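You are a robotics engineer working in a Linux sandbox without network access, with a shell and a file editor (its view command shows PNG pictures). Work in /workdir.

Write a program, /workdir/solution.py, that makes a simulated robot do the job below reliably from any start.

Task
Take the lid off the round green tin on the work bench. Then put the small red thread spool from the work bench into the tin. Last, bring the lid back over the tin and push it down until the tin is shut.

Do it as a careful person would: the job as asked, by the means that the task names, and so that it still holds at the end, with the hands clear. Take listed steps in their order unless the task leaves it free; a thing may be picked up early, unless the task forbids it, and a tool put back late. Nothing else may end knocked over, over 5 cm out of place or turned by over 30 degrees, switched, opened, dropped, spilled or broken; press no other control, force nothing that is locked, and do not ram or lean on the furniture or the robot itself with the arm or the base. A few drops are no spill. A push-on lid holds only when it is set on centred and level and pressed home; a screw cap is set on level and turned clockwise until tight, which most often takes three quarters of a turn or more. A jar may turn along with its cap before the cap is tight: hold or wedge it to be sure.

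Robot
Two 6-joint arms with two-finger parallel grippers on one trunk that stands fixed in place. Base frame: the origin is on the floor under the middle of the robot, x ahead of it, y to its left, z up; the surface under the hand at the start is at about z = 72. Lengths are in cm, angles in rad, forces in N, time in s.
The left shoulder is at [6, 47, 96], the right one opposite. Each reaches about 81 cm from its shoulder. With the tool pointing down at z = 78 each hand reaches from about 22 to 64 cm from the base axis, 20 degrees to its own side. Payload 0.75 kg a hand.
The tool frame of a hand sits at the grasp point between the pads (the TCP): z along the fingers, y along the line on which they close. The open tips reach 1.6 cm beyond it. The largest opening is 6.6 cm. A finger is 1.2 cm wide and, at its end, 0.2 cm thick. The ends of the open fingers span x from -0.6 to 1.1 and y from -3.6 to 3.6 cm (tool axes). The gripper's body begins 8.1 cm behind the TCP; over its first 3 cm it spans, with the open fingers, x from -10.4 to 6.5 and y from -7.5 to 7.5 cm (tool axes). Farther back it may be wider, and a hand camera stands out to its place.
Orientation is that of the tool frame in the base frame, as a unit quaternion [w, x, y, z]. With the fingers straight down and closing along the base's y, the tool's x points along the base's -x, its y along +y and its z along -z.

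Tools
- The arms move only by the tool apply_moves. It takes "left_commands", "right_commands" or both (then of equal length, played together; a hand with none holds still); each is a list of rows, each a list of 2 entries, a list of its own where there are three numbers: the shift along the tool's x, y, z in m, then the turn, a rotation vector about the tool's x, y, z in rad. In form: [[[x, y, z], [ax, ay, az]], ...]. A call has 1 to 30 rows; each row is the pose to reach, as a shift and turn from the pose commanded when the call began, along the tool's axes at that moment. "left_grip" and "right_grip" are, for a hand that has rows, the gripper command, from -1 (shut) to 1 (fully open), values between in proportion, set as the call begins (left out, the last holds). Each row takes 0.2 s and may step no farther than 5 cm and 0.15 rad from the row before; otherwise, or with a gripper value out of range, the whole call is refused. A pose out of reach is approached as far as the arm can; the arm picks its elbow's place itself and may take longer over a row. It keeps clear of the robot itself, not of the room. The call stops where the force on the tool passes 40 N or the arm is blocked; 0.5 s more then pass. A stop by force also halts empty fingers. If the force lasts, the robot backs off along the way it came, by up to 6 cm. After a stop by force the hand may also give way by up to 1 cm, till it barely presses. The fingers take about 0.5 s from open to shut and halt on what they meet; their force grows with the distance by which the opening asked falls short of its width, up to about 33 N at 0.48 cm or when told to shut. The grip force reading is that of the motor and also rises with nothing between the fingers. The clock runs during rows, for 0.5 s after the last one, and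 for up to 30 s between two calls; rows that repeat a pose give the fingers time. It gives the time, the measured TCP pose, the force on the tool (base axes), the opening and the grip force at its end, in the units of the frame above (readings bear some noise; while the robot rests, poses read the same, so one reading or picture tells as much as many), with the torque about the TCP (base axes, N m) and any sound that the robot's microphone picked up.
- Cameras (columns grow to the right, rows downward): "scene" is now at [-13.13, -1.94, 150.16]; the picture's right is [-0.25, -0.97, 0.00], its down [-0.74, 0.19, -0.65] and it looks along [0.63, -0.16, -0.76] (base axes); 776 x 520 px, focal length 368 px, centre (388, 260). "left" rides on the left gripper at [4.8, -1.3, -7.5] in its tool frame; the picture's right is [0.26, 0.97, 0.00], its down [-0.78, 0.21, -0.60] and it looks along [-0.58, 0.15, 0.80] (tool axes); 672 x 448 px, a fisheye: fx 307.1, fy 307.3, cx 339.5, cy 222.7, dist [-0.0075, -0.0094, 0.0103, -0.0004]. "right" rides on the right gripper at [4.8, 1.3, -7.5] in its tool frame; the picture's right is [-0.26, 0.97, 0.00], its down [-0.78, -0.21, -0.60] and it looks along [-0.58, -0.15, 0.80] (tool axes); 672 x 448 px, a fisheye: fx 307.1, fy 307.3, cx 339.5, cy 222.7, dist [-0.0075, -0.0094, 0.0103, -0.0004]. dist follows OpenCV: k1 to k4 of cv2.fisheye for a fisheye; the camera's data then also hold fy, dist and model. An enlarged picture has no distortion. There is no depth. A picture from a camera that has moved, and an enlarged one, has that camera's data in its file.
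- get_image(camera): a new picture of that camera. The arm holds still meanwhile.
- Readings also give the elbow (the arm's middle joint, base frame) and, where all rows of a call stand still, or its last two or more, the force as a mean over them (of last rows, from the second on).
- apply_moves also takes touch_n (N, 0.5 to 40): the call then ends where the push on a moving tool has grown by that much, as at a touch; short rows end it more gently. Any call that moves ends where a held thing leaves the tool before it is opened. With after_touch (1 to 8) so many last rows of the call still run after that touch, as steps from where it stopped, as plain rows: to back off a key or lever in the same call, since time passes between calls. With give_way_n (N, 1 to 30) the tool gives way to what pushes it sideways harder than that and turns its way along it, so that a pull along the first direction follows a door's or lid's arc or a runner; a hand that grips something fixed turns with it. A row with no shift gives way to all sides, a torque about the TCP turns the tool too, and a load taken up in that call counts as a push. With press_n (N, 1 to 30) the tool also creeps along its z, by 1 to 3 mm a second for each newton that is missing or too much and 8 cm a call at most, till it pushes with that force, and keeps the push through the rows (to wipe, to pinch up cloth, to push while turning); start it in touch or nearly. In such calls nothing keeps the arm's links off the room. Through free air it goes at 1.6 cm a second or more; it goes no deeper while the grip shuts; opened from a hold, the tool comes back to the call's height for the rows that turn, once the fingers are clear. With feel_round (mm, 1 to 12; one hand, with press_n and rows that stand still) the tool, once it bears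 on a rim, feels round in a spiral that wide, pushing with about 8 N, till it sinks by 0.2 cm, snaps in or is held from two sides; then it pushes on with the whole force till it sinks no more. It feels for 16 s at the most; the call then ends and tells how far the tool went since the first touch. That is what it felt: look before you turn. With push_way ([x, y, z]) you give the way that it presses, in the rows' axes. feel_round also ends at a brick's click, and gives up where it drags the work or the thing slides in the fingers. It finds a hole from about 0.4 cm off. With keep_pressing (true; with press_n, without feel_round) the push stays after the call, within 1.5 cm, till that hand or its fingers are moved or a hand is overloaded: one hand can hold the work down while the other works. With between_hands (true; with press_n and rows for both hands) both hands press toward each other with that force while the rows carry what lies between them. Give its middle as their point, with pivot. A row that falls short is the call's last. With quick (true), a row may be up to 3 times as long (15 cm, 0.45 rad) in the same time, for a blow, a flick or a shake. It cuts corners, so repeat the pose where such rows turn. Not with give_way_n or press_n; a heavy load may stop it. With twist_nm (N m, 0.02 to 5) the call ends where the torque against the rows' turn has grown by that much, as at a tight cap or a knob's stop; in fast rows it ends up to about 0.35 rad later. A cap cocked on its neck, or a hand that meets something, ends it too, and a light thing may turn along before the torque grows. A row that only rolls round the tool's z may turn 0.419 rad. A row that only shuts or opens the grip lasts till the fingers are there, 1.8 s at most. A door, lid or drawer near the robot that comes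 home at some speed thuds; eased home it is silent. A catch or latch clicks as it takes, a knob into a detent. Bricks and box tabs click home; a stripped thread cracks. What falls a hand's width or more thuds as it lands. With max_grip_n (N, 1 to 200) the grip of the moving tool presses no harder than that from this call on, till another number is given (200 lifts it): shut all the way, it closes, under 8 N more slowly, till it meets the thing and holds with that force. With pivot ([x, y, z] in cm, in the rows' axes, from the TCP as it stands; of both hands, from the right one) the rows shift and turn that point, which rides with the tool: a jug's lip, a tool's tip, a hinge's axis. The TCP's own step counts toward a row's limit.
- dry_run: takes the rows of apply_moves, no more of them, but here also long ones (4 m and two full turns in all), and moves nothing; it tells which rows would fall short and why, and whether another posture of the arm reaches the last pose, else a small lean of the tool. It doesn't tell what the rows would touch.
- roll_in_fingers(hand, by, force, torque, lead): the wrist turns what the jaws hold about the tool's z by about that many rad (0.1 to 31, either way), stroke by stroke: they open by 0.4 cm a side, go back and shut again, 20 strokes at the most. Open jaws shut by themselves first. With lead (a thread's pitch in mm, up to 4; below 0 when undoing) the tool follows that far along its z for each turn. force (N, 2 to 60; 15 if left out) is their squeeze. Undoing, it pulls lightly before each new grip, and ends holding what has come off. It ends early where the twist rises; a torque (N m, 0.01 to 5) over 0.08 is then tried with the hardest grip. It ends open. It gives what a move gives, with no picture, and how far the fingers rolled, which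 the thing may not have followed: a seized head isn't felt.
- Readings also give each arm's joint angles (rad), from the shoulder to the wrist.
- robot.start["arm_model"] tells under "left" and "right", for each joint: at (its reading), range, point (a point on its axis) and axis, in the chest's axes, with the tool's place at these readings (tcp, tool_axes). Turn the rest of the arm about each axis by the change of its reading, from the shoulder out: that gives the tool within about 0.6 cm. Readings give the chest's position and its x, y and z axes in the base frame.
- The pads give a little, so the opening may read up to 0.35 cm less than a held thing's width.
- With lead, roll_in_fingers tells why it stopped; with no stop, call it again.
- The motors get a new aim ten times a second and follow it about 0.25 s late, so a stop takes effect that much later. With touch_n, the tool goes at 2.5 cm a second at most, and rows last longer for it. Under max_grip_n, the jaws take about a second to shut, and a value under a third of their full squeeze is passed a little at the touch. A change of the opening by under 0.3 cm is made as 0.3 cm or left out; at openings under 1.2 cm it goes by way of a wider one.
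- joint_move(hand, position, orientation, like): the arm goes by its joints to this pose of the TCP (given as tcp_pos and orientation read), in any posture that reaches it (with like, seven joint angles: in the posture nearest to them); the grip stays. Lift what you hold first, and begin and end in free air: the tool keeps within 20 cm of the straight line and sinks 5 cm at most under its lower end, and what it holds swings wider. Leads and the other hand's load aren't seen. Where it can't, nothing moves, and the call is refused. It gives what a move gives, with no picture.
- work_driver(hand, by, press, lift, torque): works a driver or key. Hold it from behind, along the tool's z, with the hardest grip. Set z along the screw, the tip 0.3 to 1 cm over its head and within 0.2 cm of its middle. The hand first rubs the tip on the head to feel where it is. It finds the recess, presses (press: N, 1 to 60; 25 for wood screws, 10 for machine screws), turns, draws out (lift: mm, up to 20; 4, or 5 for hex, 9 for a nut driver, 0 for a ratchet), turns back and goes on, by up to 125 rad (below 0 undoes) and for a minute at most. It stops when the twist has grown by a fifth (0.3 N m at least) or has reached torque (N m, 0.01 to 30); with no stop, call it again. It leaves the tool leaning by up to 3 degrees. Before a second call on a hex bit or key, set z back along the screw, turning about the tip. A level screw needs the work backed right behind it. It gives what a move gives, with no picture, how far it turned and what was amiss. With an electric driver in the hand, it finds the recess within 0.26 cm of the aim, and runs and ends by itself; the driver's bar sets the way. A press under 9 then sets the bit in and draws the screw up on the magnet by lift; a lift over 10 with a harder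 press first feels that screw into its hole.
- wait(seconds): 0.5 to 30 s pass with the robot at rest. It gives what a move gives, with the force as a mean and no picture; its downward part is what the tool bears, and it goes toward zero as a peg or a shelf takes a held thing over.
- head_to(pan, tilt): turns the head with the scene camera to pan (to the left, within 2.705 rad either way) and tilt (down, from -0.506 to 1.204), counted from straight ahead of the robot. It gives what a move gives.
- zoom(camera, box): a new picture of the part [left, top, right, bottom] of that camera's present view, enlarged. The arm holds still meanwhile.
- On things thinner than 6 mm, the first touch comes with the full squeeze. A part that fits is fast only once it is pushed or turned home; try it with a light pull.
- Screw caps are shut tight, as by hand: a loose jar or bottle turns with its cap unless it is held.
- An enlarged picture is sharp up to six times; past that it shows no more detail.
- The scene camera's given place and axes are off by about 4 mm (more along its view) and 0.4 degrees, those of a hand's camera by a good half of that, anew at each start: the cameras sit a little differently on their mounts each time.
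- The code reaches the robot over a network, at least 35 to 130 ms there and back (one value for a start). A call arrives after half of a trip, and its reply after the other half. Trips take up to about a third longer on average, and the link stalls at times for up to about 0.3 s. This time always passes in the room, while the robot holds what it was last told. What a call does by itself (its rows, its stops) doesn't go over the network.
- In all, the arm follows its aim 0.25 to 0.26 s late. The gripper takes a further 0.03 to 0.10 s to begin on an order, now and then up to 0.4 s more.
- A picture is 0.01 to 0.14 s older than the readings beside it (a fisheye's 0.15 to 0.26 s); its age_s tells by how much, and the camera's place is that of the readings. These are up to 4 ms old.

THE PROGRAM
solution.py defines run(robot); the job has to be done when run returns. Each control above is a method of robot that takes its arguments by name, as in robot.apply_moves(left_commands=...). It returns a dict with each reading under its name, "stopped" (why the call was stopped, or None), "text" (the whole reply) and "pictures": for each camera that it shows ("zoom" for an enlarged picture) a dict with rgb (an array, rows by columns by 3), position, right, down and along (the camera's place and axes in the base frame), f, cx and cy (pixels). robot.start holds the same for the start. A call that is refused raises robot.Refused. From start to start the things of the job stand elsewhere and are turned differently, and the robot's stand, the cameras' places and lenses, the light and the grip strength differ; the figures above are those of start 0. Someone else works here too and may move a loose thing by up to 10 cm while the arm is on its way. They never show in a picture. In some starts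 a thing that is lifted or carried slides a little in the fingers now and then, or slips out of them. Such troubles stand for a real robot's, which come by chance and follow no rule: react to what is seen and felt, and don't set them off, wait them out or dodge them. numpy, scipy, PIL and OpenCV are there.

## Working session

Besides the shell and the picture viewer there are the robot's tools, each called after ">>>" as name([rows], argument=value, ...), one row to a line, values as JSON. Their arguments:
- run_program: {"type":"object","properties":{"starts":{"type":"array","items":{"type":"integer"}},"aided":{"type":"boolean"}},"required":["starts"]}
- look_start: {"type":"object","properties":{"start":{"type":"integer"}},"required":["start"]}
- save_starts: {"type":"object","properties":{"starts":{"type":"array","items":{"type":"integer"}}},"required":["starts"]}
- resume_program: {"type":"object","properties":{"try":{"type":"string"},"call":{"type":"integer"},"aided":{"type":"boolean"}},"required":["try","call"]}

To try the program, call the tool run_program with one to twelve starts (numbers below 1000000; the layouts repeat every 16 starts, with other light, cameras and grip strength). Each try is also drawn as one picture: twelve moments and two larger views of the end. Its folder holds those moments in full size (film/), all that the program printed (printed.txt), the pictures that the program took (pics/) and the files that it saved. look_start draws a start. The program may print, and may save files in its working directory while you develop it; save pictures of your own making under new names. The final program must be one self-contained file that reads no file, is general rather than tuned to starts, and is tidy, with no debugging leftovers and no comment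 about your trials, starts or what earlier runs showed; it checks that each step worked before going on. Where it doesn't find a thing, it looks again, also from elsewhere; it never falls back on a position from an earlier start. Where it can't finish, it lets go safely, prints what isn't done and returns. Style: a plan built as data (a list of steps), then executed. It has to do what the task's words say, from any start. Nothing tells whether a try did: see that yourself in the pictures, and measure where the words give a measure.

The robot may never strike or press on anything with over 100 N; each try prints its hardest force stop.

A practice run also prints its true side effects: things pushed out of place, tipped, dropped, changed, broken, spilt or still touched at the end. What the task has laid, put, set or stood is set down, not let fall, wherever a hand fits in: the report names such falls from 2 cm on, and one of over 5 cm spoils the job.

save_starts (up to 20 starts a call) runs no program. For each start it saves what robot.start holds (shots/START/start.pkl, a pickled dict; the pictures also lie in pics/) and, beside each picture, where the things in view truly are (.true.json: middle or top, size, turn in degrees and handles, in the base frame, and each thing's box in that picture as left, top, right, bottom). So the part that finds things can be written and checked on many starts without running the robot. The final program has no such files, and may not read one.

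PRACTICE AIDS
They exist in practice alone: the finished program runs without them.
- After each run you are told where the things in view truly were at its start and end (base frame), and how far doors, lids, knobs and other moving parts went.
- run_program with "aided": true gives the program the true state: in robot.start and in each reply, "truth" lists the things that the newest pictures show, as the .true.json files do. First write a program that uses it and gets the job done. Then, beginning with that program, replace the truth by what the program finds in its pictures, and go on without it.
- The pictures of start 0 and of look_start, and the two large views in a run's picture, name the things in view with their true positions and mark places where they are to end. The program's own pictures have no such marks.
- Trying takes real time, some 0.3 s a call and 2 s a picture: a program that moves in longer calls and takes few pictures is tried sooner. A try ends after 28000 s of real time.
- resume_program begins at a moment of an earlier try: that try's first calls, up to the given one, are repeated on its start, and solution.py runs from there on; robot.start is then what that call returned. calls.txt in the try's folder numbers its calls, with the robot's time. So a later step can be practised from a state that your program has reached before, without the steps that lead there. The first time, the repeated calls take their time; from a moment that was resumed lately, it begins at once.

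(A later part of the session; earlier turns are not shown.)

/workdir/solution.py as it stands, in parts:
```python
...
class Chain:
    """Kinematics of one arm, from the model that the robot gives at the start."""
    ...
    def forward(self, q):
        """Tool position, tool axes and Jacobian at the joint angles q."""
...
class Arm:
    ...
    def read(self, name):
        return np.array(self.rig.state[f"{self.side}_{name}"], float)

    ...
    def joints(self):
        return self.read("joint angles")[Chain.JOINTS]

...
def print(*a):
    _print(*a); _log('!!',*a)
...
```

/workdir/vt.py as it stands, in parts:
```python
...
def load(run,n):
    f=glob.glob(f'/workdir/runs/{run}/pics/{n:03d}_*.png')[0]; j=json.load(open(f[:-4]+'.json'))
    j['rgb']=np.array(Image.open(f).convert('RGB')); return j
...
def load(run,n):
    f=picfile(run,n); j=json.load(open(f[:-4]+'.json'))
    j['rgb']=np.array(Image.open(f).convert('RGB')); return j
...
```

```bash
cd /workdir && cat src/b_view.py src/c1_green.py src/c2_spool.py
```

```text
# ---------------------------------------------------------------- pictures

Pose = namedtuple("Pose", "origin axis")
Fit = namedtuple("Fit", "pose score")

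# Outlines as (radius, height) along the axis, from the origin in the middle of the underside.
TIN_RADIUS, TIN_HEIGHT, TIN_FLOOR = 9.8, 8.5, 0.15
TIN_SHAPE = [(9.7, 0.0), (TIN_RADIUS, 0.12), (TIN_RADIUS, TIN_HEIGHT)]
LID_RADIUS, LID_SEAT, KNOB_HEIGHT, KNOB_WIDTH = 10.1, 7.1, 3.15, 2.0
LID_SHAPE = [(LID_RADIUS, 0.0), (LID_RADIUS, 1.25), (10.02, 1.45), (9.85, 1.55)]
SPOOL_RADIUS, SPOOL_HEIGHT, THREAD_RADIUS, FLANGE = 1.4, 4.3, 1.27, 0.5
WOOD = np.array([1.2, 1.0, 0.7])


def along(pose, height):
    return pose.origin + height * pose.axis


def rings(pose, shape, count):
    """Points on the circles of a round shape, one row of points for each circle."""
    angles = np.linspace(0, 2 * np.pi, count, endpoint=False)
    side = unit(np.cross(pose.axis, [0.6, 0.1, 0.79] if abs(pose.axis[2]) < 0.3 else [1.0, 0.0, 0.0]))
    circle = np.outer(np.cos(angles), side) + np.outer(np.sin(angles), np.cross(pose.axis, side))
    return np.array([along(pose, height) + radius * circle for radius, height in shape])


def blur(image, sigma):
    return cv2.GaussianBlur(image, (0, 0), sigma)


def ramp(values, low, high):
    return np.clip((values - low) / (high - low), 0.0, 1.0)


def greenness(rgb):
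    """About -0.1 on wood, 0 on grey and 0.3 on the green paint."""
    return np.minimum(1.1 * rgb[..., 1] - rgb[..., 0], 0.92 * rgb[..., 1] - rgb[..., 2]) / (rgb[..., 1] + 15)


def greyness(rgb):
    """About -0.1 on wood and paint, and 0.2 on bare steel."""
    return rgb[..., 2] / (rgb[..., :2].max(-1) + 1) - 0.68


def redness(rgb):
    """About 0.07 on wood and 0.5 on the thread."""
    return (rgb[..., 0] - rgb[..., 1:].max(-1)) / (rgb.sum(-1) + 30)


def darkness(rgb):
    """1 on the dull dark grey of the robot itself."""
    top = rgb.max(-1)
    return (1 - ramp(top, 95, 125)) * (1 - ramp((top - rgb.min(-1)) / (top + 25), 0.2, 0.3))


def balanced(rgb):
    """The picture without its colour cast, going by the wood in it."""
    rgb = np.asarray(rgb, np.float32)
    some = rgb[::3, ::3].reshape(-1, 3)
    warmth = 1 - some[:, 2] / (some[:, 0] + 1)
    wood = some[(some[:, 0] > 130) & (some[:, 0] < 250) & (some[:, 0] > some[:, 1]) & (np.abs(warmth - 0.48) < 0.14)]
    if len(wood) < 0.03 * len(some):
        return rgb
    return rgb * np.clip(WOOD / np.median(wood / wood[:, 1:2], 0), 0.9, 1.1).astype(np.float32)


class View:
    """A picture with its camera."""

    def __init__(self, picture, balance=True):
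        self.rgb = balanced(picture["rgb"]) if balance else picture["rgb"]
        self.eye = np.array(picture["position"], float)
        self.axes = np.array([picture["right"], picture["down"], picture["along"]], float)
        self.focal = np.array([picture["f"], picture.get("fy", picture["f"])], float)
        self.centre = np.array([picture["cx"], picture["cy"]], float) - 0.5
        self.dist = picture["dist"] if picture.get("model") == "fisheye" else None
        self.size = np.array(self.rgb.shape[1::-1])

    def stretch(self, angle):
        return 1 + sum(k * angle ** (2 * i + 2) for i, k in enumerate(self.dist))

    def project(self, points):
        local = (np.asarray(points, float) - self.eye) @ self.axes.T
        if self.dist is None:
            return self.centre + self.focal * local[..., :2] / np.maximum(local[..., 2:], 1e-3)
        angle = np.arctan2(np.linalg.norm(local[..., :2], axis=-1, keepdims=True), local[..., 2:])
        return self.centre + self.focal * unit(local[..., :2]) * angle * self.stretch(angle)

    def rays(self, pixels):
        flat = (np.asarray(pixels, float) - self.centre) / self.focal
        radius = np.linalg.norm(flat, axis=-1, keepdims=True)
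        angle = np.arctan(radius)
        if self.dist is not None:
            angle = radius
            for _ in range(5):
                angle = radius / self.stretch(angle)
        return np.concatenate([unit(flat) * np.sin(angle), np.cos(angle)], -1) @ self.axes

    def on_level(self, pixels, z):
        """Where the rays through these pixels meet the height z."""
        rays = self.rays(pixels)
        return self.eye + rays * (z - self.eye[2]) / np.minimum(rays[..., 2:], -1e-3)

    def scale(self, point):
        """Pixels for a centimetre at that point."""
        way = np.asarray(point) - self.eye
        return self.focal[0] / (norm(way) if self.dist is not None else max(way @ self.axes[2], 1.0))

    def shows(self, pixels, margin=2):
        return np.all((pixels >= margin) & (pixels <= self.size - 1 - margin), axis=-1)

    @staticmethod
    def sample(image, pixels):
        """The values of an image at a table of pixels."""
        pixels = np.clip(pixels, -1e4, 1e4).astype(np.float32)
        return cv2.remap(image, pixels[..., 0], pixels[..., 1], cv2.INTER_LINEAR, borderMode=cv2.BORDER_REPLICATE)

    def outline(self, pose, shape, count=160):
        """Evenly spread points in space that make the silhouette of a convex round shape."""
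        points = rings(pose, shape, 120).reshape(-1, 3)
        local = (points - self.eye) @ swing(unit(points.mean(0) - self.eye), UP).T
        flat = (1e3 * local[:, :2] / np.maximum(local[:, 2:], 0.1)).astype(np.float32)
        hull = points[cv2.convexHull(flat, returnPoints=False)[:, 0]]
        hull = np.vstack([hull, hull[:1]])
        run = np.r_[0, np.cumsum(np.linalg.norm(np.diff(self.project(hull), axis=0), axis=1))]
        stations = np.linspace(0, run[-1], count, endpoint=False)
        return np.column_stack([np.interp(stations, run, column) for column in hull.T])

    def cover(self, pose, shape, grow=0.0):
        """Mask of the pixels that a round shape covers."""
        mask = np.zeros(self.rgb.shape[:2], np.uint8)
        edge = self.project(self.outline(pose, [(radius + grow, height) for radius, height in shape], 60))
        cv2.fillPoly(mask, [np.clip(edge, -1e4, 1e4).round().astype(np.int32)], 1)
        return mask > 0


# ---------------------------------------------------------------- finding the lid and the tin

def outward(pixels, inside):
    """Unit normals of a closed curve, pointing away from a pixel within it."""
    tangent = unit(np.roll(pixels, -1, 0) - np.roll(pixels, 1, 0))
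    normals = np.column_stack([tangent[:, 1], -tangent[:, 0]])
    return normals * np.sign(((pixels - inside) * normals).sum(1, keepdims=True))


def find_edges(view, pixels, normals, steel, reach):
    """Where the green (or the steel) ends along each normal, whether that is in open view, and whether it is clear."""
    step, gap = 0.5, 7
    offsets = np.arange(-reach - gap * step, reach + gap * step + 0.01, step)
    tangents = normals[:, ::-1] * [1, -1]
    lines = pixels[:, None] + offsets[None, :, None] * normals[:, None]
    colours = np.mean([view.sample(view.rgb, lines + k * tangents[:, None]) for k in (-1.5, -0.5, 0.5, 1.5)], 0)
    colours = cv2.GaussianBlur(colours, (9, 1), 1.5)
    change = np.linalg.norm(colours[:, gap + 1:1 - gap] - colours[:, gap - 1:-1 - gap], axis=-1)
    tint = np.where(steel[:, None], greyness(colours), greenness(colours))
    inner, outer = tint[:, :-2 * gap], tint[:, 2 * gap:]
    drop = ramp(inner - outer, 0.04, 0.2) * ramp(inner, -0.02, 0.06) * (1 - 0.8 * ramp(outer, 0.1, 0.25))
    merit = change * drop * np.exp(-0.5 * (offsets[gap:-gap] / reach) ** 2)
    rows, best = np.arange(len(pixels)), np.clip(merit.argmax(1), 1, change.shape[1] - 2)
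    before, peak, after = (change[rows, best + k] for k in (-1, 0, 1))
    fine = np.clip(0.5 * (before - after) / np.minimum(before - 2 * peak + after, -1e-3), -1, 1)
    edges = pixels + (offsets[gap + best] + step * fine)[:, None] * normals
    in_view = (darkness(colours[rows, best + 2 * gap]) < 0.5) & view.shows(edges, 5)
    return edges, in_view, in_view & (merit[rows, best] > 3)


def fit_edges(view, pose, edges_of, free, reach, knob=None):
    """Draw a pose onto the edges in a picture. The score is the share of edge points in view that agree.

    edges_of(pose) gives points in space, their normals in the picture and which of them lie on steel.
    Of x, y, z and two tilts the first `free` are fitted; knob is the pixel at which the lid's knob is seen.
    """
    scale, start = view.scale(pose.origin), pose

    def moved(x):
        x = np.r_[x, np.zeros(6 - free)]
        return pose.origin + x[:3], turn(x[3:] / 10)

    for share in (1.0, 0.6, 0.3, 0.15, 0.0):
        span = max(share * reach * scale, 2.5)
        points, normals, steel = edges_of(pose)
        edges, in_view, clear = find_edges(view, view.project(points), normals, steel, span)
        if clear.sum() < 15:
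            return Fit(start, 0.0)
        arms, normals, edges = points[clear] - pose.origin, normals[clear], edges[clear]

        def misses(x):
            origin, spin = moved(x)
            miss = ((view.project(origin + arms @ spin.T) - edges) * normals).sum(1)
            if knob is not None:
                miss = np.r_[miss, np.tile(0.3 * (view.project(origin + KNOB_HEIGHT * spin @ pose.axis) - knob), 12)]
            return np.r_[miss, 0.5 * x]

        x = least_squares(misses, np.zeros(free), loss="cauchy", f_scale=max(0.2 * span, 0.6), max_nfev=15).x
        agree = np.abs(misses(x)[:len(arms)]) < 1.0
        origin, spin = moved(x)
        pose = Pose(origin, spin @ pose.axis)
    return Fit(pose, float(agree.sum() / max(in_view.sum(), 0.35 * len(points))))


def fit_lid(view, pose, free):
    def edges_of(pose):
        points = view.outline(pose, LID_SHAPE, 240)
        return points, outward(view.project(points), view.project(along(pose, 0.7))), np.zeros(len(points), bool)
    return fit_edges(view, pose, edges_of, free, 1.0, knob_middle(view, pose))


def fit_tin(view, pose, free, rim, reach=1.0):
    """Fit the foot of the tin, which a lid never hides, or else all of it with its open rim."""
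    def edges_of(pose):
        body, mouth = view.outline(pose, TIN_SHAPE, 240), rings(pose, TIN_SHAPE[-1:], 200)[0]
        points = np.vstack([body, mouth])
        normals = np.vstack([outward(view.project(body), view.project(along(pose, TIN_HEIGHT / 2))),
                             outward(view.project(mouth), view.project(along(pose, TIN_HEIGHT)))])
        steel = np.arange(len(points)) >= len(body)
        used = np.where(steel, rim, (points - pose.origin) @ pose.axis < (LID_SEAT if rim else 2.0))
        used |= used.sum() < 30
        return points[used], normals[used], steel[used]
    return fit_edges(view, pose, edges_of, free, reach)


def knob_pixels(view, scale):
    """Pixels in spots of a knob's size that green surrounds at least in part, the clearest first."""
    shrink = min(1.0, 8.0 / scale)
    green = ramp(greenness(blur(view.rgb, 0.8)), 0.08, 0.22).astype(np.float32)
    small = cv2.resize(green, None, fx=shrink, fy=shrink, interpolation=cv2.INTER_AREA)
    distance = np.hypot(*np.mgrid[-13:14, -13:14]) / (scale * shrink)
    ring, core = (distance > 1.0) & (distance < 1.5), distance < 0.8
    merit = cv2.filter2D(small, -1, (ring / ring.sum() - 1.5 * core / core.sum()).astype(np.float32))
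    peaks = np.argwhere((merit > 0.22) & (merit == cv2.dilate(merit, np.ones((9, 9)))))
    return [(peak[::-1] + 0.5) / shrink - 0.5 for peak in sorted(peaks, key=lambda peak: -merit[tuple(peak)])[:6]]


def knob_middle(view, lid):
    """The pixel of the knob's middle, going mainly by its near edge: fingers and glare often hide the rest."""
    knob = along(lid, KNOB_HEIGHT)
    sight = unit(view.eye - knob)
    near = unit(sight * (sight @ lid.axis) - lid.axis + 1e-3 * view.axes[1])
    angles = np.linspace(0, 2 * np.pi, 48, endpoint=False)
    spokes = np.outer(np.cos(angles), near) + np.outer(np.sin(angles), np.cross(sight, near))
    radii = np.arange(0.4, 1.6, 0.02)
    plain = greenness(view.sample(blur(view.rgb, 0.8), view.project(knob + spokes[:, None] * radii[:, None]))) < 0.15
    ends = plain.any(1) & ~plain[:, -1]
    if ends.sum() < 8:
        return view.project(knob)
    edge = radii[len(radii) - 1 - plain[ends, ::-1].argmax(1), None] * np.column_stack([np.cos(angles), np.sin(angles)])[ends]
    half_axes = 0.97 * np.array([np.sqrt(0.3 + 0.7 * (sight @ lid.axis) ** 2), 1.0])
    weight = np.where(np.cos(angles[ends]) > -0.1, 1.0, 0.3)
    x = least_squares(lambda x: weight * (np.linalg.norm((edge - x) / half_axes, axis=1) - 1), np.zeros(2),
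                      loss="cauchy", f_scale=0.06).x
    return view.project(knob + x[0] * near + x[1] * np.cross(sight, near))


def find_lid(view, near, heights, axes, free=5):
    """The lid whose knob is in view, tried with the knob at these heights and the lid along these axes."""
    scale = view.scale(near)
    green = ramp(greenness(blur(view.rgb, max(0.15 * scale, 0.8))), 0.0, 0.12).astype(np.float32)
    robot = darkness(blur(view.rgb, 1.0)).astype(np.float32)
    glare = ramp(blur(view.rgb, 1.0).min(-1), 170, 210).astype(np.float32)
    probes = np.array([rings(Pose(-KNOB_HEIGHT * axis, axis), [(9.2, 1.1), (11.1, 0.6)], 40) for axis in axes])
    guesses = []
    for pixel in knob_pixels(view, scale):
        for z in heights:
            knob = view.on_level(pixel, z)
            inner, outer = np.moveaxis(view.project(knob + probes), 1, 0)
            within, beyond = view.sample(green, inner), view.sample(green, outer)
            telling = view.shows(outer) * (1 - view.sample(robot, outer)) * (1 - view.sample(glare, inner))
            merit = (telling * (within * (1 - beyond) - 2 * (1 - within))).mean(1)
            merit -= knob[2] + probes[:, 1, :, 2].min(1) < BENCH_Z - 2.0
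            best = merit.argmax()
            guesses.append((merit[best], Pose(knob - KNOB_HEIGHT * axes[best], axes[best])))
    guesses.sort(key=lambda guess: -guess[0])
    fits = [fit_lid(view, pose, free) for merit, pose in guesses[:4] if merit > -0.05]
    return fit_lid(view, max(fits, key=lambda fit: fit.score).pose, free) if fits else Fit(None, 0.0)


def find_tin(view, near, span, lid):
    """The tin that stands within span of a point, going by its green wall and leaving the lid out."""
    smooth = blur(view.rgb, 1.0)
    unknown = (darkness(smooth) > 0.5) | view.cover(lid, LID_SHAPE, 0.3)
    vote = np.where(unknown, 0, 2 * ramp(greenness(smooth), -0.02, 0.1) - 1).astype(np.float32)
    steps = np.arange(-span, span + 0.1, 0.7)
    places = at_height(near, BENCH_Z) + np.stack(np.meshgrid(steps, steps, [0.0]), -1).reshape(-1, 3)
    facing = np.arctan2(*(view.eye - places)[:, 1::-1].T)[:, None] + np.linspace(-1.15, 1.15, 15)
    spokes = np.stack([np.cos(facing), np.sin(facing), np.zeros_like(facing)], -1)
    merit = 0
    for weight, radius, height in ((1.5, TIN_RADIUS, 1.0), (1, TIN_RADIUS, 2.5), (1, TIN_RADIUS, 6.3), (-1.5, 10.6, 0)):
        pixels = view.project(places[:, None] + radius * spokes + height * UP)
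        merit = merit + weight * (view.sample(vote, pixels) * view.shows(pixels)).mean(1)
    return fit_tin(view, Pose(places[merit.argmax()], UP), 2, False) if merit.max() > 2.0 else Fit(None, 0.0)


def tilted_axes(axis, most, step):
    """Directions spread over a cone round an axis."""
    grid = np.arange(-np.floor(most / step), np.floor(most / step) + 1) * step
    return np.array([swing(UP, axis) @ turn([a, b, 0]) @ UP for a in grid for b in grid if np.hypot(a, b) <= most])


# ---------------------------------------------------------------- finding the spool

def close_up(view, point, half=4.6, scale=7.0):
    """A small undistorted view aimed at a point, with so many pixels for a centimetre there."""
    distance, size = norm(point - view.eye), int(2 * half * scale)
    right, down, ahead = view.axes @ swing(view.axes[2], unit(point - view.eye)).T
    offsets = (np.arange(size) + 0.5 - size / 2) / scale
    pixels = view.project(point + offsets[None, :, None] * right + offsets[:, None, None] * down)
    rgb = view.sample(blur(view.rgb, max(0.4 * view.scale(point) / scale, 0.3)), pixels)
    return View(dict(rgb=rgb * view.shows(pixels)[..., None], position=view.eye, right=right, down=down, along=ahead,
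                     f=scale * distance, cx=size / 2, cy=size / 2), balance=False)


def draw_spool(view, pose, grid, softness):
    """How much of each pixel is thread and how much is flange, for a spool with its middle at the origin."""
    if pose.axis @ (view.eye - pose.origin) < 0:
        pose = Pose(pose.origin, -pose.axis)
    end, core = SPOOL_HEIGHT / 2, SPOOL_HEIGHT / 2 - FLANGE
    circles = view.project(rings(pose, [(SPOOL_RADIUS, -end + 0.1), (SPOOL_RADIUS, -core), (THREAD_RADIUS, -core),
                                        (THREAD_RADIUS, core), (SPOOL_RADIUS, core), (SPOOL_RADIUS, end - 0.1)], 32))
    way = circles[-1].mean(0) - circles[0].mean(0)
    angles = np.arctan2(way[1], way[0]) + np.linspace(0, 2 * np.pi, 20, endpoint=False)
    normals = np.array([np.cos(angles), np.sin(angles)], np.float32)
    heights = normals.T @ grid
    bounds = (circles.reshape(3, -1, 2) @ normals).max(1).astype(np.float32)
    far, thread, near = (0.5 - 0.5 * np.tanh((heights - bound[:, None]).max(0) / softness) for bound in bounds)
    return thread * (1 - near), near + far * (1 - thread) * (1 - near)


def fit_spool(view, guesses, rise, tip):
    """The best fit from several poses that share a place; rise and tip say how far height and tilt may be off."""
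    view = close_up(view, guesses[0].origin)
    rgb = view.rgb.reshape(-1, 3)
    grid = np.indices(view.rgb.shape[:2])[::-1].reshape(2, -1).astype(np.float32)
    red = ramp(redness(rgb), 0.1, 0.32)
    white = ramp(rgb.min(1) / (rgb.max(1) + 10), 0.55, 0.8) * ramp(rgb.max(1), 90, 140)
    seen = 1 - darkness(rgb)
    ground = np.average(white, weights=seen + 1e-6)

    def refine(guess, softness, steps, x):
        across = unit(np.cross(guess.axis, [0.0, 0.0, 1.0] if abs(guess.axis[2]) < 0.7 else [1.0, 0.0, 0.0]))
        pivots = np.array([across, np.cross(guess.axis, across)])
        stiffness = np.array([0.05, 0.05, 1 / rise, 0.1 / tip, 0.1 / tip if abs(guess.axis[2]) > 0.7 else 0.05])

        def pose_at(x):
            return Pose(guess.origin + x[:3], turn(0.1 * x[3:] @ pivots) @ guess.axis)

        def misses(x):
            thread, flange = draw_spool(view, pose_at(x), grid, softness)
            pale = flange + ground * (1 - flange - thread)
            return np.r_[seen * (thread - red), 0.8 * seen * (pale - white), 1.5 * stiffness * x]

        for _ in range(steps):
            miss = misses(x)
            slope = np.array([(misses(x + 0.03 * way) - miss) / 0.03 for way in np.eye(5)])
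            x = x - np.clip(np.linalg.solve(slope @ slope.T + 0.5 * np.eye(5), slope @ miss), -0.8, 0.8)
        return norm(misses(x)), x, pose_at(x)

    rough = [(*refine(guess, 2.5, 4, np.zeros(5)), guess) for guess in guesses]
    _, _, pose = min((refine(guess, 1.0, 6, x) for _, x, _, guess in sorted(rough, key=lambda r: r[0])[:2]),
                     key=lambda result: result[0])
    thread, flange = draw_spool(view, pose, grid, 1.0)
    halo = sum(draw_spool(view, pose, grid, 5.0)) > 0.1
    overlap = (seen * halo * np.minimum(thread, red)).sum() / ((seen * halo * np.maximum(thread, red)).sum() + 5)
    paleness = (seen * flange * white).sum() / ((seen * flange).sum() + 5)
    return Fit(pose, float(overlap * min(1.0, paleness / 0.55)))


def resting_spools(view, pixel, floor):
    """The ways in which a spool may stand or lie on a level, its thread seen at a pixel."""
    upright = Pose(at_height(view.on_level(pixel, floor + 1.3), floor + SPOOL_HEIGHT / 2), UP)
    middle = view.on_level(pixel, floor + SPOOL_RADIUS)
    return [upright] + [Pose(middle, np.array([np.cos(a), np.sin(a), 0.0])) for a in np.arange(4) * np.pi / 4]


def find_spool(view, near, span, rise, tip):
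    """The red blob within span of a point that looks most like the spool."""
    red, blobs = redness(blur(view.rgb, 0.8)), []
    for level in (0.15, 0.22, 0.3, 0.4, 0.48):
        _, _, stats, middles = cv2.connectedComponentsWithStats((red > level).astype(np.uint8))
        for (_, _, width, height, area), pixel in zip(stats[1:], middles[1:]):
            place = view.on_level(pixel, BENCH_Z + 1.4)
            scale = view.scale(place)
            likely = 0.25 < area / scale ** 2 < 16 and max(width, height) < 6 * scale and norm((place - near)[:2]) < span
            if likely and all(norm(pixel - other) > scale for _, other in blobs):
                column, row = pixel.round().astype(int)
                around = view.rgb[max(row - int(3 * scale), 0):row + int(3 * scale) + 1,
                                  max(column - int(3 * scale), 0):column + int(3 * scale) + 1]
                pale = np.mean(around.min(-1) > 0.7 * around.max(-1) + 5)
                blobs.append((red[row, column] + min(pale, 0.1) * 3, pixel))
    best = Fit(None, 0.0)
    for _, pixel in sorted(blobs, key=lambda blob: -blob[0])[:6]:
        fit = fit_spool(view, resting_spools(view, pixel, BENCH_Z), rise, tip)
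        if fit.score > best.score:
            best = fit
        if best.score > 0.7:
            break
    return best
```

```bash
cd /workdir && sed -n '/-- hang_lid_over_tin/,$p' runs/014_start32/dbg.txt | cut -c1-260; echo; sed -n '/-- hang_lid_over_tin/,$p' runs/014_start36/dbg.txt | cut -c1-260
```

```text
-- hang_lid_over_tin
    76 move r t 95.9 p [38.25  0.2  86.63] e [-0.21 -0.04 -0.47] F [-14 -20  -2] ld [ 1 14 -4  7  2 -7] o 1.99 L[37.8   0.5  82.22]/1 T[37.9  0.6 72. ]/0 S[37.3  0.7 74.5]/0
  * find_lid hand 0.9 [37.95 -0.06 82.6 ] tilt [2.42 0.97] 0.6s
  * fit_tin scene 0.9 [38.5   1.03 72.  ] tilt [0. 0.] 0.0s
-- ease_lid_on
    79 nudge r t 97.8 p [38.48  0.46 85.89] e [ 0.09  0.13 -0.15] F [-6 -8  2] ld [ 0 17  2 -5 -4  1] o 1.99 L[38.1   0.8  81.52]/1 T[37.9  0.6 72. ]/0 S[37.3  0.7 74.5]/0
    80 nudge r t 99.0 p [38.3   0.18 85.76] e [-0.13 -0.22 -0.12] F [-10 -13  -4] ld [ 0 -1  0  1  2 -1] o 1.99 L[37.9   0.4  81.32]/2 T[37.9  0.6 72. ]/0 S[37.3  0.7 74.5]/0
    81 nudge r t 100.2 p [38.48  0.48 85.84] e [0.09 0.15 0.07] F [-4 -4 -2] ld [ 0  0  0 -1 -3  0] o 1.99 L[38.1   0.8  81.42]/1 T[37.9  0.6 72. ]/0 S[37.3  0.7 74.5]/0
    82 nudge r t 101.4 p [38.49  0.4  85.84] e [0.1  0.06 0.  ] F [ 1  2 -2] ld [0 0 0 1 8 0] o 1.99 L[38.1   0.7  81.42]/1 T[37.9  0.6 72. ]/0 S[37.3  0.7 74.5]/0
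    83 nudge r t 102.7 p [38.51  0.39 85.01] e [ 0.1   0.02 -0.09] F [-4 -6  2] ld [-2 18  0  7 -1 -4] o 1.99 L[38.1   0.7  80.62]/1 T[37.9  0.6 72. ]/0 S[37.3  0.7 74.5]/0
    84 nudge r t 103.9 p [38.44  0.44 84.2 ] e [ 0.01  0.05 -0.07] F [-5 -6  3] ld [ 0 16  0  6 -3  0] o 1.99 L[38.    0.7  79.82]/3 T[37.9  0.6 72. ]/0 S[37.3  0.7 74.5]/0
    85 nudge r t 105.1 p [38.48  0.49 83.63] e [0.05 0.1  0.17] F [ -8 -11   6] ld [ 0 22  0 -1 -5  0] o 1.99 L[38.    0.8  79.22]/0 T[38.   0.7 72. ]/0 S[37.4  0.8 74.5]/0
    86 nudge r t 106.3 p [38.49  0.54 83.54] e [0.06 0.15 0.65] F [ -9 -13  10] ld [ 0 30  0 -1 -8  0] o 1.99 heard: snap L[38.    0.8  79.12]/0 T[38.   0.8 72. ]/0 S[37.5  0.9 74.5]/0
    87 move r t 107.5 p [38.71  0.86 83.51] e [0.22 0.32 1.3 ] F [-2 -4 18] ld [  0  35  18   1 -16  -1] o 1.99 L[38.2   1.1  79.12]/0 T[38.2  1.1 72. ]/0 S[37.7  1.2 74.5]/0
== push_lid_home
    88 grip r t 109.1 p [38.89  0.75 82.85] F [ 6  6 13] ld [  0  35  18   1 -16  -1] o 4.56 L[38.2   1.2  79.12]/0 T[38.2  1.2 72. ]/0 S[37.7  1.2 74.5]/0
    89 press r t 112.7 p [39.23  1.37 82.83] F [-1 -6 31] ld [0 0 0 0 0 0] o 4.56 L[38.4   1.5  79.12]/0 T[38.4  1.5 72. ]/0 S[37.9  1.6 74.5]/0
    90 move r t 114.1 p [38.51  0.44 83.71] e [-0.72 -0.93 -5.29] F [ 0 -2 -9] ld [ -1 -27  -8  -4  10  -1] o 4.56 L[38.4   1.5  79.12]/0 T[38.4  1.5 72. ]/0 S[37.8  1.6 74.5]/0
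    91 move r t 118.9 p [ 29.75 -38.23 105.16] e [-0.27 -0.22  0.16] F [ 5  3 -3] ld [ 6 -5 -8 -7 10  6] o 4.56 L[38.4   1.5  79.12]/0 T[38.4  1.5 72. ]/0 S[37.8  1.6 74.5]/0
== tin_is_shut
  * find_lid scene 0.7 [39.15  1.98 79.1 ] tilt [0. 0.] 0.2s
  * fit_tin scene 0.88 [39.04  1.94 72.  ] tilt [0. 0.] 0.0s
== -> True
== spool_is_not_outside
  * find_spool scene 0.39 [52.99 10.56 73.4 ] tilt [43.89 36.83] 0.2s
== -> True
!! Done: the spool is in the tin and the tin is shut.

-- hang_lid_over_tin
    78 move r t 98.2 p [41.17 -3.02 85.86] e [ 0.   -0.13 -0.54] F [-18 -21  -3] ld [ 4 12 -3  7  4 -5] o 1.87 L[40.7  -3.9  82.22]/1 T[40.7 -3.7 72. ]/0 S[40.7 -3.1 74.5]/0
  * find_lid hand 0.86 [40.83 -3.35 82.17] tilt [ 0.42 -1.32] 0.4s
  * fit_tin scene 0.96 [40.99 -3.62 72.  ] tilt [0. 0.] 0.1s
-- ease_lid_on
    81 nudge r t 99.9 p [41.37 -2.71 85.11] e [ 0.16  0.16 -0.18] F [-8 -8  3] ld [ 0 15  6  6 -7 -2] o 1.87 L[40.9  -3.6  81.52]/1 T[40.7 -3.7 72. ]/0 S[40.7 -3.1 74.5]/0
    82 nudge r t 101.0 p [41.16 -2.94 85.1 ] e [-0.09 -0.12 -0.  ] F [ 1  1 -2] ld [0 0 0 0 4 0] o 1.87 L[40.7  -3.9  81.52]/1 T[40.7 -3.7 72. ]/0 S[40.7 -3.1 74.5]/0
    83 nudge r t 102.2 p [41.37 -2.81 85.13] e [0.15 0.04 0.02] F [-2 -3 -1] ld [ 0  0  1  1 -6  0] o 1.87 L[40.9  -3.7  81.52]/1 T[40.7 -3.7 72. ]/0 S[40.7 -3.1 74.5]/0
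    84 nudge r t 103.3 p [41.18 -2.8  85.12] e [-0.07  0.05 -0.01] F [ 1  2 -2] ld [0 0 0 3 8 0] o 1.87 L[40.7  -3.7  81.52]/1 T[40.7 -3.7 72. ]/0 S[40.7 -3.1 74.5]/0
    85 nudge r t 104.5 p [41.49 -2.86 84.44] e [ 0.28 -0.03  0.05] F [-3 -4  3] ld [ 0 20  0  3 -1  0] o 1.87 L[41.   -3.8  80.82]/1 T[40.7 -3.7 72. ]/0 S[40.7 -3.1 74.5]/0
    86 nudge r t 105.7 p [41.36 -2.77 84.1 ] e [0.1  0.08 0.39] F [-13 -16   4] ld [ 1 25 -2  3 -6  2] o 1.87 L[40.9  -3.7  80.52]/1 T[40.7 -3.7 72. ]/0 S[40.7 -3.1 74.5]/0
    87 move r t 107.0 p [41.51 -2.56 83.95] e [0.15 0.21 1.16] F [ 7  5 16] ld [  2  34  17  -5 -19  13] o 1.89 L[41.1  -3.5  80.32]/2 T[40.7 -3.7 72.1]/0 S[40.7 -3.1 74.6]/0
  * find_lid hand 0.84 [41.15 -2.83 80.16] tilt [ 1.71 -1.89] 0.3s
    89 nudge r t 108.6 p [41.5  -2.73 83.81] e [-0.02 -0.19 -0.39] F [15 19 -5] ld [  0 -21  -3   1   8  -2] o 1.89 L[41.   -3.6  80.22]/4 T[40.7 -3.7 72. ]/0 S[40.7 -3.1 74.5]/0
    90 nudge r t 109.7 p [41.19 -2.74 83.68] e [ 0.07 -0.13 -0.12] F [16 18 -1] ld [ 0  0 -2  7  9  1] o 1.89 L[40.7  -3.6  80.02]/4 T[40.7 -3.7 72. ]/0 S[40.7 -3.1 74.5]/0
    91 nudge r t 110.9 p [41.31 -2.62 83.7 ] e [0.2  0.02 0.02] F [8 9 0] ld [ 0  0  0  6 -4  0] o 1.89 L[40.8  -3.5  80.02]/4 T[40.6 -3.6 72. ]/0 S[40.7 -3.  74.5]/0
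    92 nudge r t 112.0 p [41.14 -2.73 83.76] e [-0.01 -0.11  0.06] F [ 0 -1 -3] ld [1 0 1 5 4 1] o 1.89 L[40.6  -3.6  80.12]/5 T[40.6 -3.6 72. ]/0 S[40.6 -3.  74.5]/0
    93 nudge r t 113.2 p [41.22 -2.62 83.45] e [0.08 0.01 0.42] F [-11 -15   5] ld [  0  27   0   7 -10   0] o 1.89 L[40.7  -3.5  79.82]/4 T[40.6 -3.6 72. ]/0 S[40.6 -3.  74.5]/0
    94 move r t 114.4 p [41.32 -2.41 83.28] e [0.1  0.21 1.14] F [ 3  3 13] ld [  0  33  17  -1 -21  -7] o 1.89 L[40.8  -3.3  79.62]/4 T[40.7 -3.3 72. ]/0 S[40.7 -2.7 74.5]/0
  * find_lid hand 0.85 [40.82 -2.63 79.58] tilt [ 3.87 -1.49] 0.3s
    96 nudge r t 115.9 p [41.18 -2.49 83.34] e [-0.17 -0.1  -0.18] F [-1 -1 -8] ld [  0 -21   1  -1   3  -1] o 1.89 L[40.6  -3.4  79.72]/4 T[40.6 -3.4 72. ]/0 S[40.7 -2.8 74.5]/0
    97 nudge r t 117.1 p [41.13 -2.49 83.36] e [ 0.2  -0.01  0.02] F [12 14 -1] ld [ 1  0  0  6 10  2] o 1.89 L[40.6  -3.4  79.72]/4 T[40.6 -3.4 72. ]/0 S[40.6 -2.8 74.5]/0
    98 nudge r t 118.2 p [41.14 -2.49 83.36] e [ 0.21 -0.01  0.  ] F [14 14 -1] ld [1 0 0 7 9 1] o 1.89 L[40.6  -3.4  79.72]/4 T[40.6 -3.4 72. ]/0 S[40.6 -2.8 74.5]/0
    99 nudge r t 119.6 p [40.86 -2.54 83.49] e [-0.13 -0.07  0.14] F [10 10 -1] ld [ 0  0  2  4  2 -1] o 1.87 L[40.3  -3.4  79.82]/4 T[40.2 -3.5 72. ]/0 S[40.3 -2.9 74.5]/0
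    100 nudge r t 120.7 p [41.01 -2.48 83.48] e [ 0.04  0.01 -0.02] F [-2 -4 -1] ld [ 0  0  0 -5 -6 -2] o 1.87 L[40.5  -3.3  79.82]/4 T[40.3 -3.4 72. ]/0 S[40.3 -2.8 74.5]/0
    101 nudge r t 121.9 p [41.05 -2.35 83.32] e [0.09 0.16 0.57] F [-13 -18   4] ld [ 0 30 -3  0 -5  2] o 1.87 L[40.5  -3.2  79.62]/4 T[40.4 -3.3 72. ]/0 S[40.4 -2.6 74.5]/0
    102 move r t 123.1 p [41.18 -2.07 83.11] e [0.13 0.28 1.1 ] F [ 4  5 13] ld [ -1  34  17   1 -16  -7] o 1.87 L[40.6  -2.9  79.42]/2 T[40.5 -2.9 72.1]/0 S[40.6 -2.3 74.6]/0
  * find_lid hand 0.83 [40.71 -2.27 79.39] tilt [ 2.66 -3.02] 0.3s
    104 nudge r t 124.6 p [41.01 -2.15 83.32] e [-0.19 -0.09 -0.04] F [-5 -5 -8] ld [  0 -19   1  -2   3   0] o 1.87 L[40.5  -3.   79.62]/3 T[40.5 -2.9 72. ]/0 S[40.6 -2.3 74.5]/0
    105 nudge r t 125.7 p [41.09 -2.03 83.36] e [ 0.3  -0.09  0.04] F [-11 -15  -4] ld [ 1  0  0  7 -5  2] o 1.87 L[40.5  -2.8  79.72]/3 T[40.5 -2.9 72. ]/0 S[40.6 -2.3 74.5]/0
    106 nudge r t 126.9 p [40.95 -1.92 83.38] e [0.13 0.05 0.02] F [ 4  3 -2] ld [ 0  0  1  6 10  0] o 1.87 L[40.4  -2.7  79.72]/4 T[40.4 -2.7 72. ]/0 S[40.4 -2.1 74.5]/0
    107 nudge r t 128.0 p [40.95 -1.92 83.38] e [0.12 0.04 0.  ] F [14 15  0] ld [ 0 -1  0  7 10  0] o 1.87 L[40.4  -2.7  79.72]/4 T[40.4 -2.7 72. ]/0 S[40.4 -2.1 74.5]/0
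    108 nudge r t 129.3 p [40.67 -1.98 83.48] e [-0.21 -0.03  0.11] F [ 8  8 -1] ld [ 0  1  1  2  2 -1] o 1.87 L[40.1  -2.8  79.82]/4 T[40.1 -2.8 72. ]/0 S[40.1 -2.2 74.5]/0
    109 nudge r t 130.4 p [40.77 -1.79 83.36] e [-0.07  0.18  0.61] F [-12 -13   6] ld [-1 30 -3 -6 -7 -5] o 1.87 L[40.2  -2.6  79.72]/4 T[40.1 -2.6 72. ]/0 S[40.2 -2.  74.5]/0
    110 move r t 131.6 p [40.95 -1.55 83.21] e [0.18 0.24 1.17] F [ 7  8 16] ld [ -4  36  16   6 -16 -14] o 1.89 L[40.4  -2.3  79.52]/3 T[40.3 -2.4 72.1]/0 S[40.4 -1.7 74.6]/0
  * find_lid hand 0.81 [40.48 -1.66 79.49] tilt [ 2.74 -4.09] 0.5s
    112 move r t 133.9 p [40.76 -1.7  85.29] e [-0.31  0.03 -0.41] F [ -2  -1 -10] ld [ -5 -22  -7  -2   6   4] o 1.89 L[40.2  -2.5  81.62]/3 T[40.3 -2.4 72. ]/0 S[40.4 -1.8 74.5]/0
    113 move r t 135.1 p [40.81 -1.9  87.43] e [-0.06 -0.04 -0.16] F [ -3  -2 -10] ld [ -4 -19  -8  -1  10   5] o 1.89 L[40.3  -2.7  83.72]/3 T[40.3 -2.4 72. ]/0 S[40.4 -1.8 74.5]/0
  * find_lid hand 0.81 [40.28 -2.03 83.73] tilt [ 3.13 -3.74] 0.5s
-- hang_lid_over_tin
    115 move r t 137.0 p [41.25 -2.66 86.54] e [0.   0.32 0.13] F [21 24 -2] ld [  3 -21   8  -6  -4   5] o 1.89 L[40.8  -3.4  82.82]/0 T[40.3 -2.4 72. ]/0 S[40.4 -1.8 74.5]/0
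  * find_lid hand 0.83 [40.99 -2.84 82.79] tilt [-0.07 -2.49] 0.5s
  * fit_tin scene 0.92 [40.59 -2.31 72.  ] tilt [0. 0.] 0.0s
    118 move r t 138.8 p [40.56 -1.74 86.67] e [-0.21 -0.04  0.24] F [-18 -24  -4] ld [ 2 23 -8  1  6  4] o 1.89 L[40.1  -2.6  83.02]/0 T[40.3 -2.4 72. ]/0 S[40.4 -1.8 74.5]/0
  * find_lid hand 0.84 [40.25 -1.95 82.93] tilt [ 0.36 -2.  ] 0.3s
  * fit_tin scene 0.94 [40.59 -2.31 72.  ] tilt [0. 0.] 0.0s
-- ease_lid_on
    121 nudge r t 140.4 p [40.89 -1.54 85.45] e [0.12 0.12 0.12] F [-12 -15  -1] ld [ 0 20  1 -4 -5  0] o 1.89 L[40.5  -2.4  81.72]/1 T[40.3 -2.4 72. ]/0 S[40.4 -1.8 74.5]/0
    122 nudge r t 141.6 p [40.75 -1.73 85.51] e [-0.06 -0.1   0.06] F [-4 -6 -3] ld [0 0 2 0 2 0] o 1.89 L[40.3  -2.6  81.82]/1 T[40.3 -2.4 72. ]/0 S[40.4 -1.8 74.5]/0
    123 nudge r t 142.8 p [40.91 -1.54 84.99] e [0.13 0.11 0.21] F [-6 -9  2] ld [ 0 23  0  0  1  0] o 1.89 L[40.5  -2.3  81.32]/1 T[40.3 -2.4 72. ]/0 S[40.4 -1.8 74.5]/0
    124 nudge r t 143.9 p [40.99 -1.4  84.64] e [0.22 0.27 0.39] F [2 3 4] ld [ 0 25  0  1 10  0] o 1.89 L[40.6  -2.2  80.92]/1 T[40.3 -2.4 72. ]/0 S[40.4 -1.8 74.5]/0
    125 move r t 145.1 p [41.21 -1.04 84.13] e [0.22 0.36 0.82] F [ 7  8 11] ld [ 0 29 14 -2 -2  2] o 1.87 L[40.8  -1.9  80.42]/1 T[40.3 -2.4 72. ]/0 S[40.4 -1.8 74.5]/0
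    126 nudge r t 146.2 p [40.8  -1.53 83.55] e [-0.    0.1   0.17] F [-14 -17  -2] ld [-2 22 -2 -5  8 -1] o 1.87 L[40.3  -2.4  79.92]/3 T[40.3 -2.4 72. ]/0 S[40.4 -1.8 74.5]/0
    127 nudge r t 147.4 p [40.9  -1.43 83.18] e [0.11 0.21 0.37] F [-4 -5  5] ld [ 0 25  0 -8 -2  1] o 1.87 L[40.4  -2.3  79.52]/3 T[40.3 -2.4 72. ]/0 S[40.4 -1.7 74.5]/0
    128 nudge r t 148.5 p [40.91 -1.43 83.16] e [0.11 0.2  0.72] F [-12 -14   6] ld [ 0 32  2 -7  1  0] o 1.87 L[40.4  -2.3  79.52]/3 T[40.3 -2.4 72. ]/0 S[40.4 -1.7 74.5]/0
    129 move r t 149.7 p [41.13 -1.11 82.81] e [0.22 0.32 0.98] F [ 1  2 10] ld [  0  29  20   0 -14  -1] o 1.87 heard: snap L[40.7  -2.   79.12]/1 T[40.7 -2.  72.1]/0 S[40.8 -1.4 74.6]/0
== push_lid_home
    130 grip r t 151.2 p [40.68 -0.69 82.79] F [-11 -10  10] ld [  0  29  20   0 -14  -1] o 4.52 L[41.   -2.2  79.12]/0 T[41.  -2.2 72. ]/0 S[41.1 -1.6 74.5]/0
    131 press r t 154.8 p [41.11 -0.33 82.79] F [-1  2 32] ld [0 0 0 0 0 0] o 4.56 L[41.4  -1.8  79.12]/0 T[41.4 -1.8 72. ]/0 S[41.5 -1.2 74.5]/0
    132 move r t 156.1 p [40.97 -1.1  84.97] e [-0.14 -0.77 -4.03] F [-8 -9 -7] ld [  3 -27  -8  -3  10   7] o 4.57 L[41.4  -1.8  79.12]/0 T[41.4 -1.8 72. ]/0 S[41.5 -1.2 74.5]/0
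    133 move r t 160.7 p [ 29.95 -38.38 104.79] e [-0.05 -0.41 -0.21] F [11  4  4] ld [  6 -12  -4  -7  10   7] o 4.57 L[41.4  -1.8  79.12]/0 T[41.4 -1.8 72. ]/0 S[41.5 -1.2 74.5]/0
== tin_is_shut
  * find_lid scene 0.63 [41.73 -1.74 79.1 ] tilt [0. 0.] 0.3s
  * fit_tin scene 0.96 [41.74 -1.79 72.  ] tilt [0. 0.] 0.0s
== -> True
== spool_is_not_outside
  * find_spool scene 0.01 [62.73 10.78 73.4 ] tilt [-10.8   56.27] 0.4s
== -> True
!! Done: the spool is in the tin and the tin is shut.
```

```bash
cd /workdir && for s in 33 34 38; do echo "#### $s"; grep -n -B6 -A3 '!!' runs/014_start$s/dbg.txt | cut -c1-260; done
```

```text
#### 33
28-  * find_lid hand 0.75 [ 46.   -34.52  82.93] tilt [-0.99 -2.45] 0.4s
29-    25 move r t 28.6 p [ 46.68 -35.1   77.21] e [0.08 0.04 0.07] F [3 0 5] ld [-3 20  4 -7 -3  3] o 1.99 L[ 45.8  -35.3   73.22]/1 T[ 46.  -10.4  72. ]/0 S[46.2 10.1 74.1]/0
30-    26 nudge r t 29.7 p [ 46.53 -35.07  76.65] e [-0.07  0.07 -0.01] F [-7 -3  4] ld [ -1  18   0  -1 -10   0] o 1.99 L[ 45.6  -35.2   72.62]/1 T[ 46.  -10.4  72. ]/0 S[46.2 10.1 74.1]/0
31-    27 nudge r t 30.9 p [ 46.69 -35.05  76.18] e [0.09 0.09 0.08] F [-2 -1  4] ld [-2 21  0 -7 -3  0] o 1.99 L[ 45.7  -35.2   72.12]/1 T[ 46.  -10.4  72. ]/0 S[46.2 10.1 74.1]/0
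32-    28 nudge r t 32.1 p [ 46.7  -35.03  76.04] e [0.1  0.11 0.41] F [-5 -2 10] ld [ -2  27   0  -9 -10   0] o 1.99 L[ 45.8  -35.2   72.02]/0 T[ 46.  -10.4  72. ]/0 S[46.2 10.1 74.1]/0
33-    29 move r t 33.2 p [ 47.26 -34.77  75.76] e [0.56 0.26 0.71] F [-2  0  9] ld [ 0 37  1  0  4 -4] o 0.0 L[ 45.3  -35.3   72.02]/0 T[ 46.  -10.4  72. ]/0 S[46.2 10.1 74.1]/0
34:!! Trying to take the lid off the tin: the lid slipped out of the fingers.
35-    30 grip r t 35.7 p [ 47.11 -34.51  75.66] F [-6  0  1] ld [ 0 37  1  0  4 -4] o 4.63 L[ 45.2  -35.5   72.02]/0 T[ 46.  -10.4  72. ]/0 S[46.2 10.1 74.1]/0
36-    31 move r t 38.0 p [ 46.99 -34.72  89.25] e [-0.12 -0.21  0.25] F [ -1   0 -11] ld [  3 -15  -8  -7   5   5] o 4.66 L[ 45.2  -35.5   72.02]/0 T[ 46.  -10.4  72. ]/0 S[46.2 10.1 74.1]/0
37-    32 move r t 40.8 p [ 29.83 -38.19 105.26] e [-0.19 -0.17  0.25] F [ 3 -1 -9] ld [ 5 -9 -8 -3 10  5] o 4.66 L[ 45.2  -35.5   72.02]/0 T[ 46.  -10.4  72. ]/0 S[46.2 10.1 74.1]/0
--
164-  * find_lid scene 0.61 [ 45.36 -10.3   79.1 ] tilt [0. 0.] 0.3s
165-  * fit_tin scene 0.85 [ 45.26 -10.29  72.  ] tilt [0. 0.] 0.0s
166-== -> True
167-== spool_is_not_outside
168-  * find_spool scene 0.04 [65.53  4.96 74.15] tilt [-0.17 -0.  ] 0.6s
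169-== -> True
170:!! Done: the spool is in the tin and the tin is shut.
#### 34
112-    78 move r t 102.4 p [40.52 -7.71 86.48] e [ 0.1  -0.24 -0.56] F [-14 -18  -1] ld [ 4 12 -5  3  5 -7] o 2.01 L[39.5  -7.9  82.12]/1 T[39.4 -7.7 72. ]/0 S[39.6 -7.7 74.5]/0
113-  * find_lid hand 0.88 [40.11 -8.26 82.47] tilt [0.35 3.34] 0.5s
114-  * fit_tin scene 0.99 [39.84 -8.   72.  ] tilt [0. 0.] 0.0s
115--- ease_lid_on
116-    81 nudge r t 104.4 p [40.54 -7.38 85.54] e [ 0.1   0.04 -0.43] F [-11 -12   0] ld [-1 14  4  7 -6 -2] o 2.01 L[39.5  -7.5  81.22]/1 T[39.4 -7.7 72. ]/0 S[39.6 -7.7 74.5]/0
117-    82 nudge r t 105.4 p [40.5  -7.37 85.52] e [0.05 0.05 0.65] F [-8 -8 -2] ld [0 0 0 0 0 0] o 0.0 stopped in row 1 (right hand): the held thing left the tool;  L[39.6  -7.6  79.72]/4 T[39.4 -7.7 72. ]/0 S[39.6 -7.7 74.5]/0
118:!! Trying to shut the tin: the lid slipped out of the fingers.
119-    83 grip r t 107.0 p [40.48 -7.39 85.52] F [-6 -9 -2] ld [0 0 0 0 0 0] o 4.62 L[39.6  -7.6  79.72]/4 T[39.4 -7.7 72. ]/0 S[39.6 -7.7 74.5]/0
120-    84 move r t 108.2 p [40.4  -7.54 88.54] e [-0.08 -0.15 -0.46] F [-1  0 -9] ld [  0 -23  -8   0   6  -6] o 4.62 L[39.6  -7.6  79.72]/4 T[39.4 -7.7 72. ]/0 S[39.6 -7.7 74.5]/0
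121-    85 move r t 112.2 p [ 29.68 -38.09 105.21] e [-0.33 -0.11  0.2 ] F [9 5 2] ld [ 4 -8  0 -5 10  7] o 4.62 L[39.6  -7.6  79.72]/4 T[39.4 -7.7 72. ]/0 S[39.6 -7.7 74.5]/0
--
151-    108 nudge r t 136.4 p [40.46 -7.23 85.48] e [-0.08  0.05  0.11] F [ -9 -12   0] ld [ 0 22 -2  3  2  1] o 1.94 L[39.2  -7.6  81.72]/1 T[39.3 -7.7 72. ]/0 S[39.5 -7.7 74.5]/0
152-    109 nudge r t 137.6 p [40.5  -7.33 84.91] e [-0.04 -0.07  0.11] F [-10 -10   1] ld [  0  19   0  -4 -10   0] o 1.94 L[39.3  -7.6  81.22]/1 T[39.3 -7.7 72. ]/0 S[39.5 -7.7 74.5]/0
153-    110 nudge r t 138.9 p [40.64 -7.17 84.23] e [ 0.12  0.1  -0.01] F [-8 -9  0] ld [ 0 20  0  1 -2  0] o 1.94 L[39.4  -7.5  80.52]/1 T[39.3 -7.7 72. ]/0 S[39.5 -7.7 74.5]/0
154-    111 nudge r t 140.1 p [40.57 -7.27 83.59] e [ 0.02 -0.03  0.04] F [-7 -8  2] ld [ 0 20  0  2 -7  0] o 1.94 L[39.3  -7.6  79.82]/1 T[39.3 -7.7 72. ]/0 S[39.5 -7.7 74.5]/0
155-    112 nudge r t 141.3 p [40.68 -7.17 83.3 ] e [0.15 0.08 0.38] F [-1 -2  6] ld [ 0 27  0  7 -6  0] o 1.94 L[39.4  -7.6  79.62]/3 T[39.3 -7.7 72. ]/0 S[39.5 -7.7 74.5]/0
156-    113 move r t 142.5 p [40.89 -6.98 82.85] e [0.21 0.19 0.76] F [3 4 9] ld [ 0 32 12  2 -9  0] o 0.68 heard: snap L[39.   -7.9  79.22]/0 T[39.1 -7.8 72.1]/0 S[39.3 -7.8 74.6]/0
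157:!! Trying to shut the tin: the lid slipped out of the fingers.
158-    114 grip r t 144.2 p [40.47 -6.59 82.6 ] F [-3 -1  5] ld [ 0 32 12  2 -9  0] o 4.62 L[39.2  -8.2  79.12]/0 T[39.2 -8.2 72. ]/0 S[39.4 -8.1 74.5]/0
159-    115 move r t 145.8 p [40.76 -6.97 89.43] e [ 0.29 -0.38  0.43] F [-2 -1 -8] ld [  3 -16  -5   2   3   0] o 4.62 L[39.2  -8.2  79.12]/0 T[39.2 -8.2 72. ]/0 S[39.4 -8.1 74.5]/0
160-    116 move r t 149.9 p [ 29.86 -38.26 105.56] e [-0.15 -0.28  0.55] F [10  5  3] ld [ 6 -8  5 -3  6  5] o 4.62 L[39.2  -8.2  79.12]/0 T[39.2 -8.2 72. ]/0 S[39.4 -8.1 74.5]/0
--
205-  * find_lid scene 0.65 [40.01 -8.2  79.1 ] tilt [0. 0.] 0.3s
206-  * fit_tin scene 1.0 [39.95 -8.23 72.  ] tilt [0. 0.] 0.0s
207-== -> True
208-== spool_is_not_outside
209-  * find_spool scene 0.0 None 0.0s
210-== -> True
211:!! Done: the spool is in the tin and the tin is shut.
#### 38
155-  * find_lid scene 0.66 [40.11 -7.55 79.1 ] tilt [0. 0.] 0.3s
156-  * fit_tin scene 0.87 [39.98 -7.53 72.  ] tilt [0. 0.] 0.0s
157-== -> True
158-== spool_is_not_outside
159-  * find_spool scene 0.03 [61.29  5.36 73.4 ] tilt [-3.19 57.21] 0.7s
160-== -> True
161:!! Done: the spool is in the tin and the tin is shut.
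```

```bash
cd /workdir && cat > an5.py <<'EOF'
import json,glob,pickle,numpy as np
exec(open('solution.py').read().split('import time as _time')[0])
np.set_printoptions(precision=2,suppress=True,linewidth=200)
X=[];Y=[]
for d in sorted(glob.glob('runs/01[234]_start*')):
    s=int(d.split('start')[1])
    st=pickle.load(open(f'shots/{s if s<36 else s-16}/start.pkl','rb'))
    try:
        C={c['n']:c for c in map(json.loads,open(d+'/calls.jsonl'))}
        Jn=list(map(json.loads,open(d+'/joints.txt')))
    except Exception as e: print(d,e); continue
    ch={k:Chain(st,k) for k in('left','right')}
    def tau(n,side):
        r=C[n]['r']; q=np.array(r[side+'_joint angles'])[Chain.JOINTS]
        jac=ch[side].forward(q)[2]; jac[:3]/=100
        return -jac.T@np.r_[r[side+'_contact_force'],r[side+'_torque']]
    for j in Jn:
        n=j['n']
        if j['pressing'] and n-1 in C and n in C and not C[n]['r']['stopped']:
            X.append(np.array(j['lead1'])-j['lead0']); Y.append(tau(n,j['side'])-tau(n-1,j['side']))
X=np.array(X);Y=np.array(Y);print(len(X))
for i in range(6):
    k=(X[:,i]@Y[:,i])/(X[:,i]@X[:,i]); print(i,'K',round(k,1),'corr',round(np.corrcoef(X[:,i],Y[:,i])[0,1],2),'rms lead',X[:,i].std().round(4),'res',(Y[:,i]-k*X[:,i]).std().round(2))
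EOF
python3 an5.py
```

```text
runs/012_start17 [Errno 2] No such file or directory: 'runs/012_start17/calls.jsonl'
runs/012_start21 [Errno 2] No such file or directory: 'runs/012_start21/calls.jsonl'
runs/012_start23 [Errno 2] No such file or directory: 'runs/012_start23/calls.jsonl'
runs/012_start24 [Errno 2] No such file or directory: 'runs/012_start24/calls.jsonl'
runs/012_start25 [Errno 2] No such file or directory: 'runs/012_start25/calls.jsonl'
runs/012_start26 [Errno 2] No such file or directory: 'runs/012_start26/calls.jsonl'
runs/012_start27 [Errno 2] No such file or directory: 'runs/012_start27/calls.jsonl'
runs/012_start28 [Errno 2] No such file or directory: 'runs/012_start28/calls.jsonl'
133
0 K 81.4 corr 0.27 rms lead 0.0015 res 0.45
1 K 194.4 corr 0.42 rms lead 0.007 res 2.72
2 K 429.7 corr 0.71 rms lead 0.0065 res 2.75
3 K 23.8 corr 0.62 rms lead 0.0055 res 0.16
4 K -9.9 corr -0.1 rms lead 0.0071 res 2.13
5 K 1.7 corr 0.09 rms lead 0.0044 res 0.08
```

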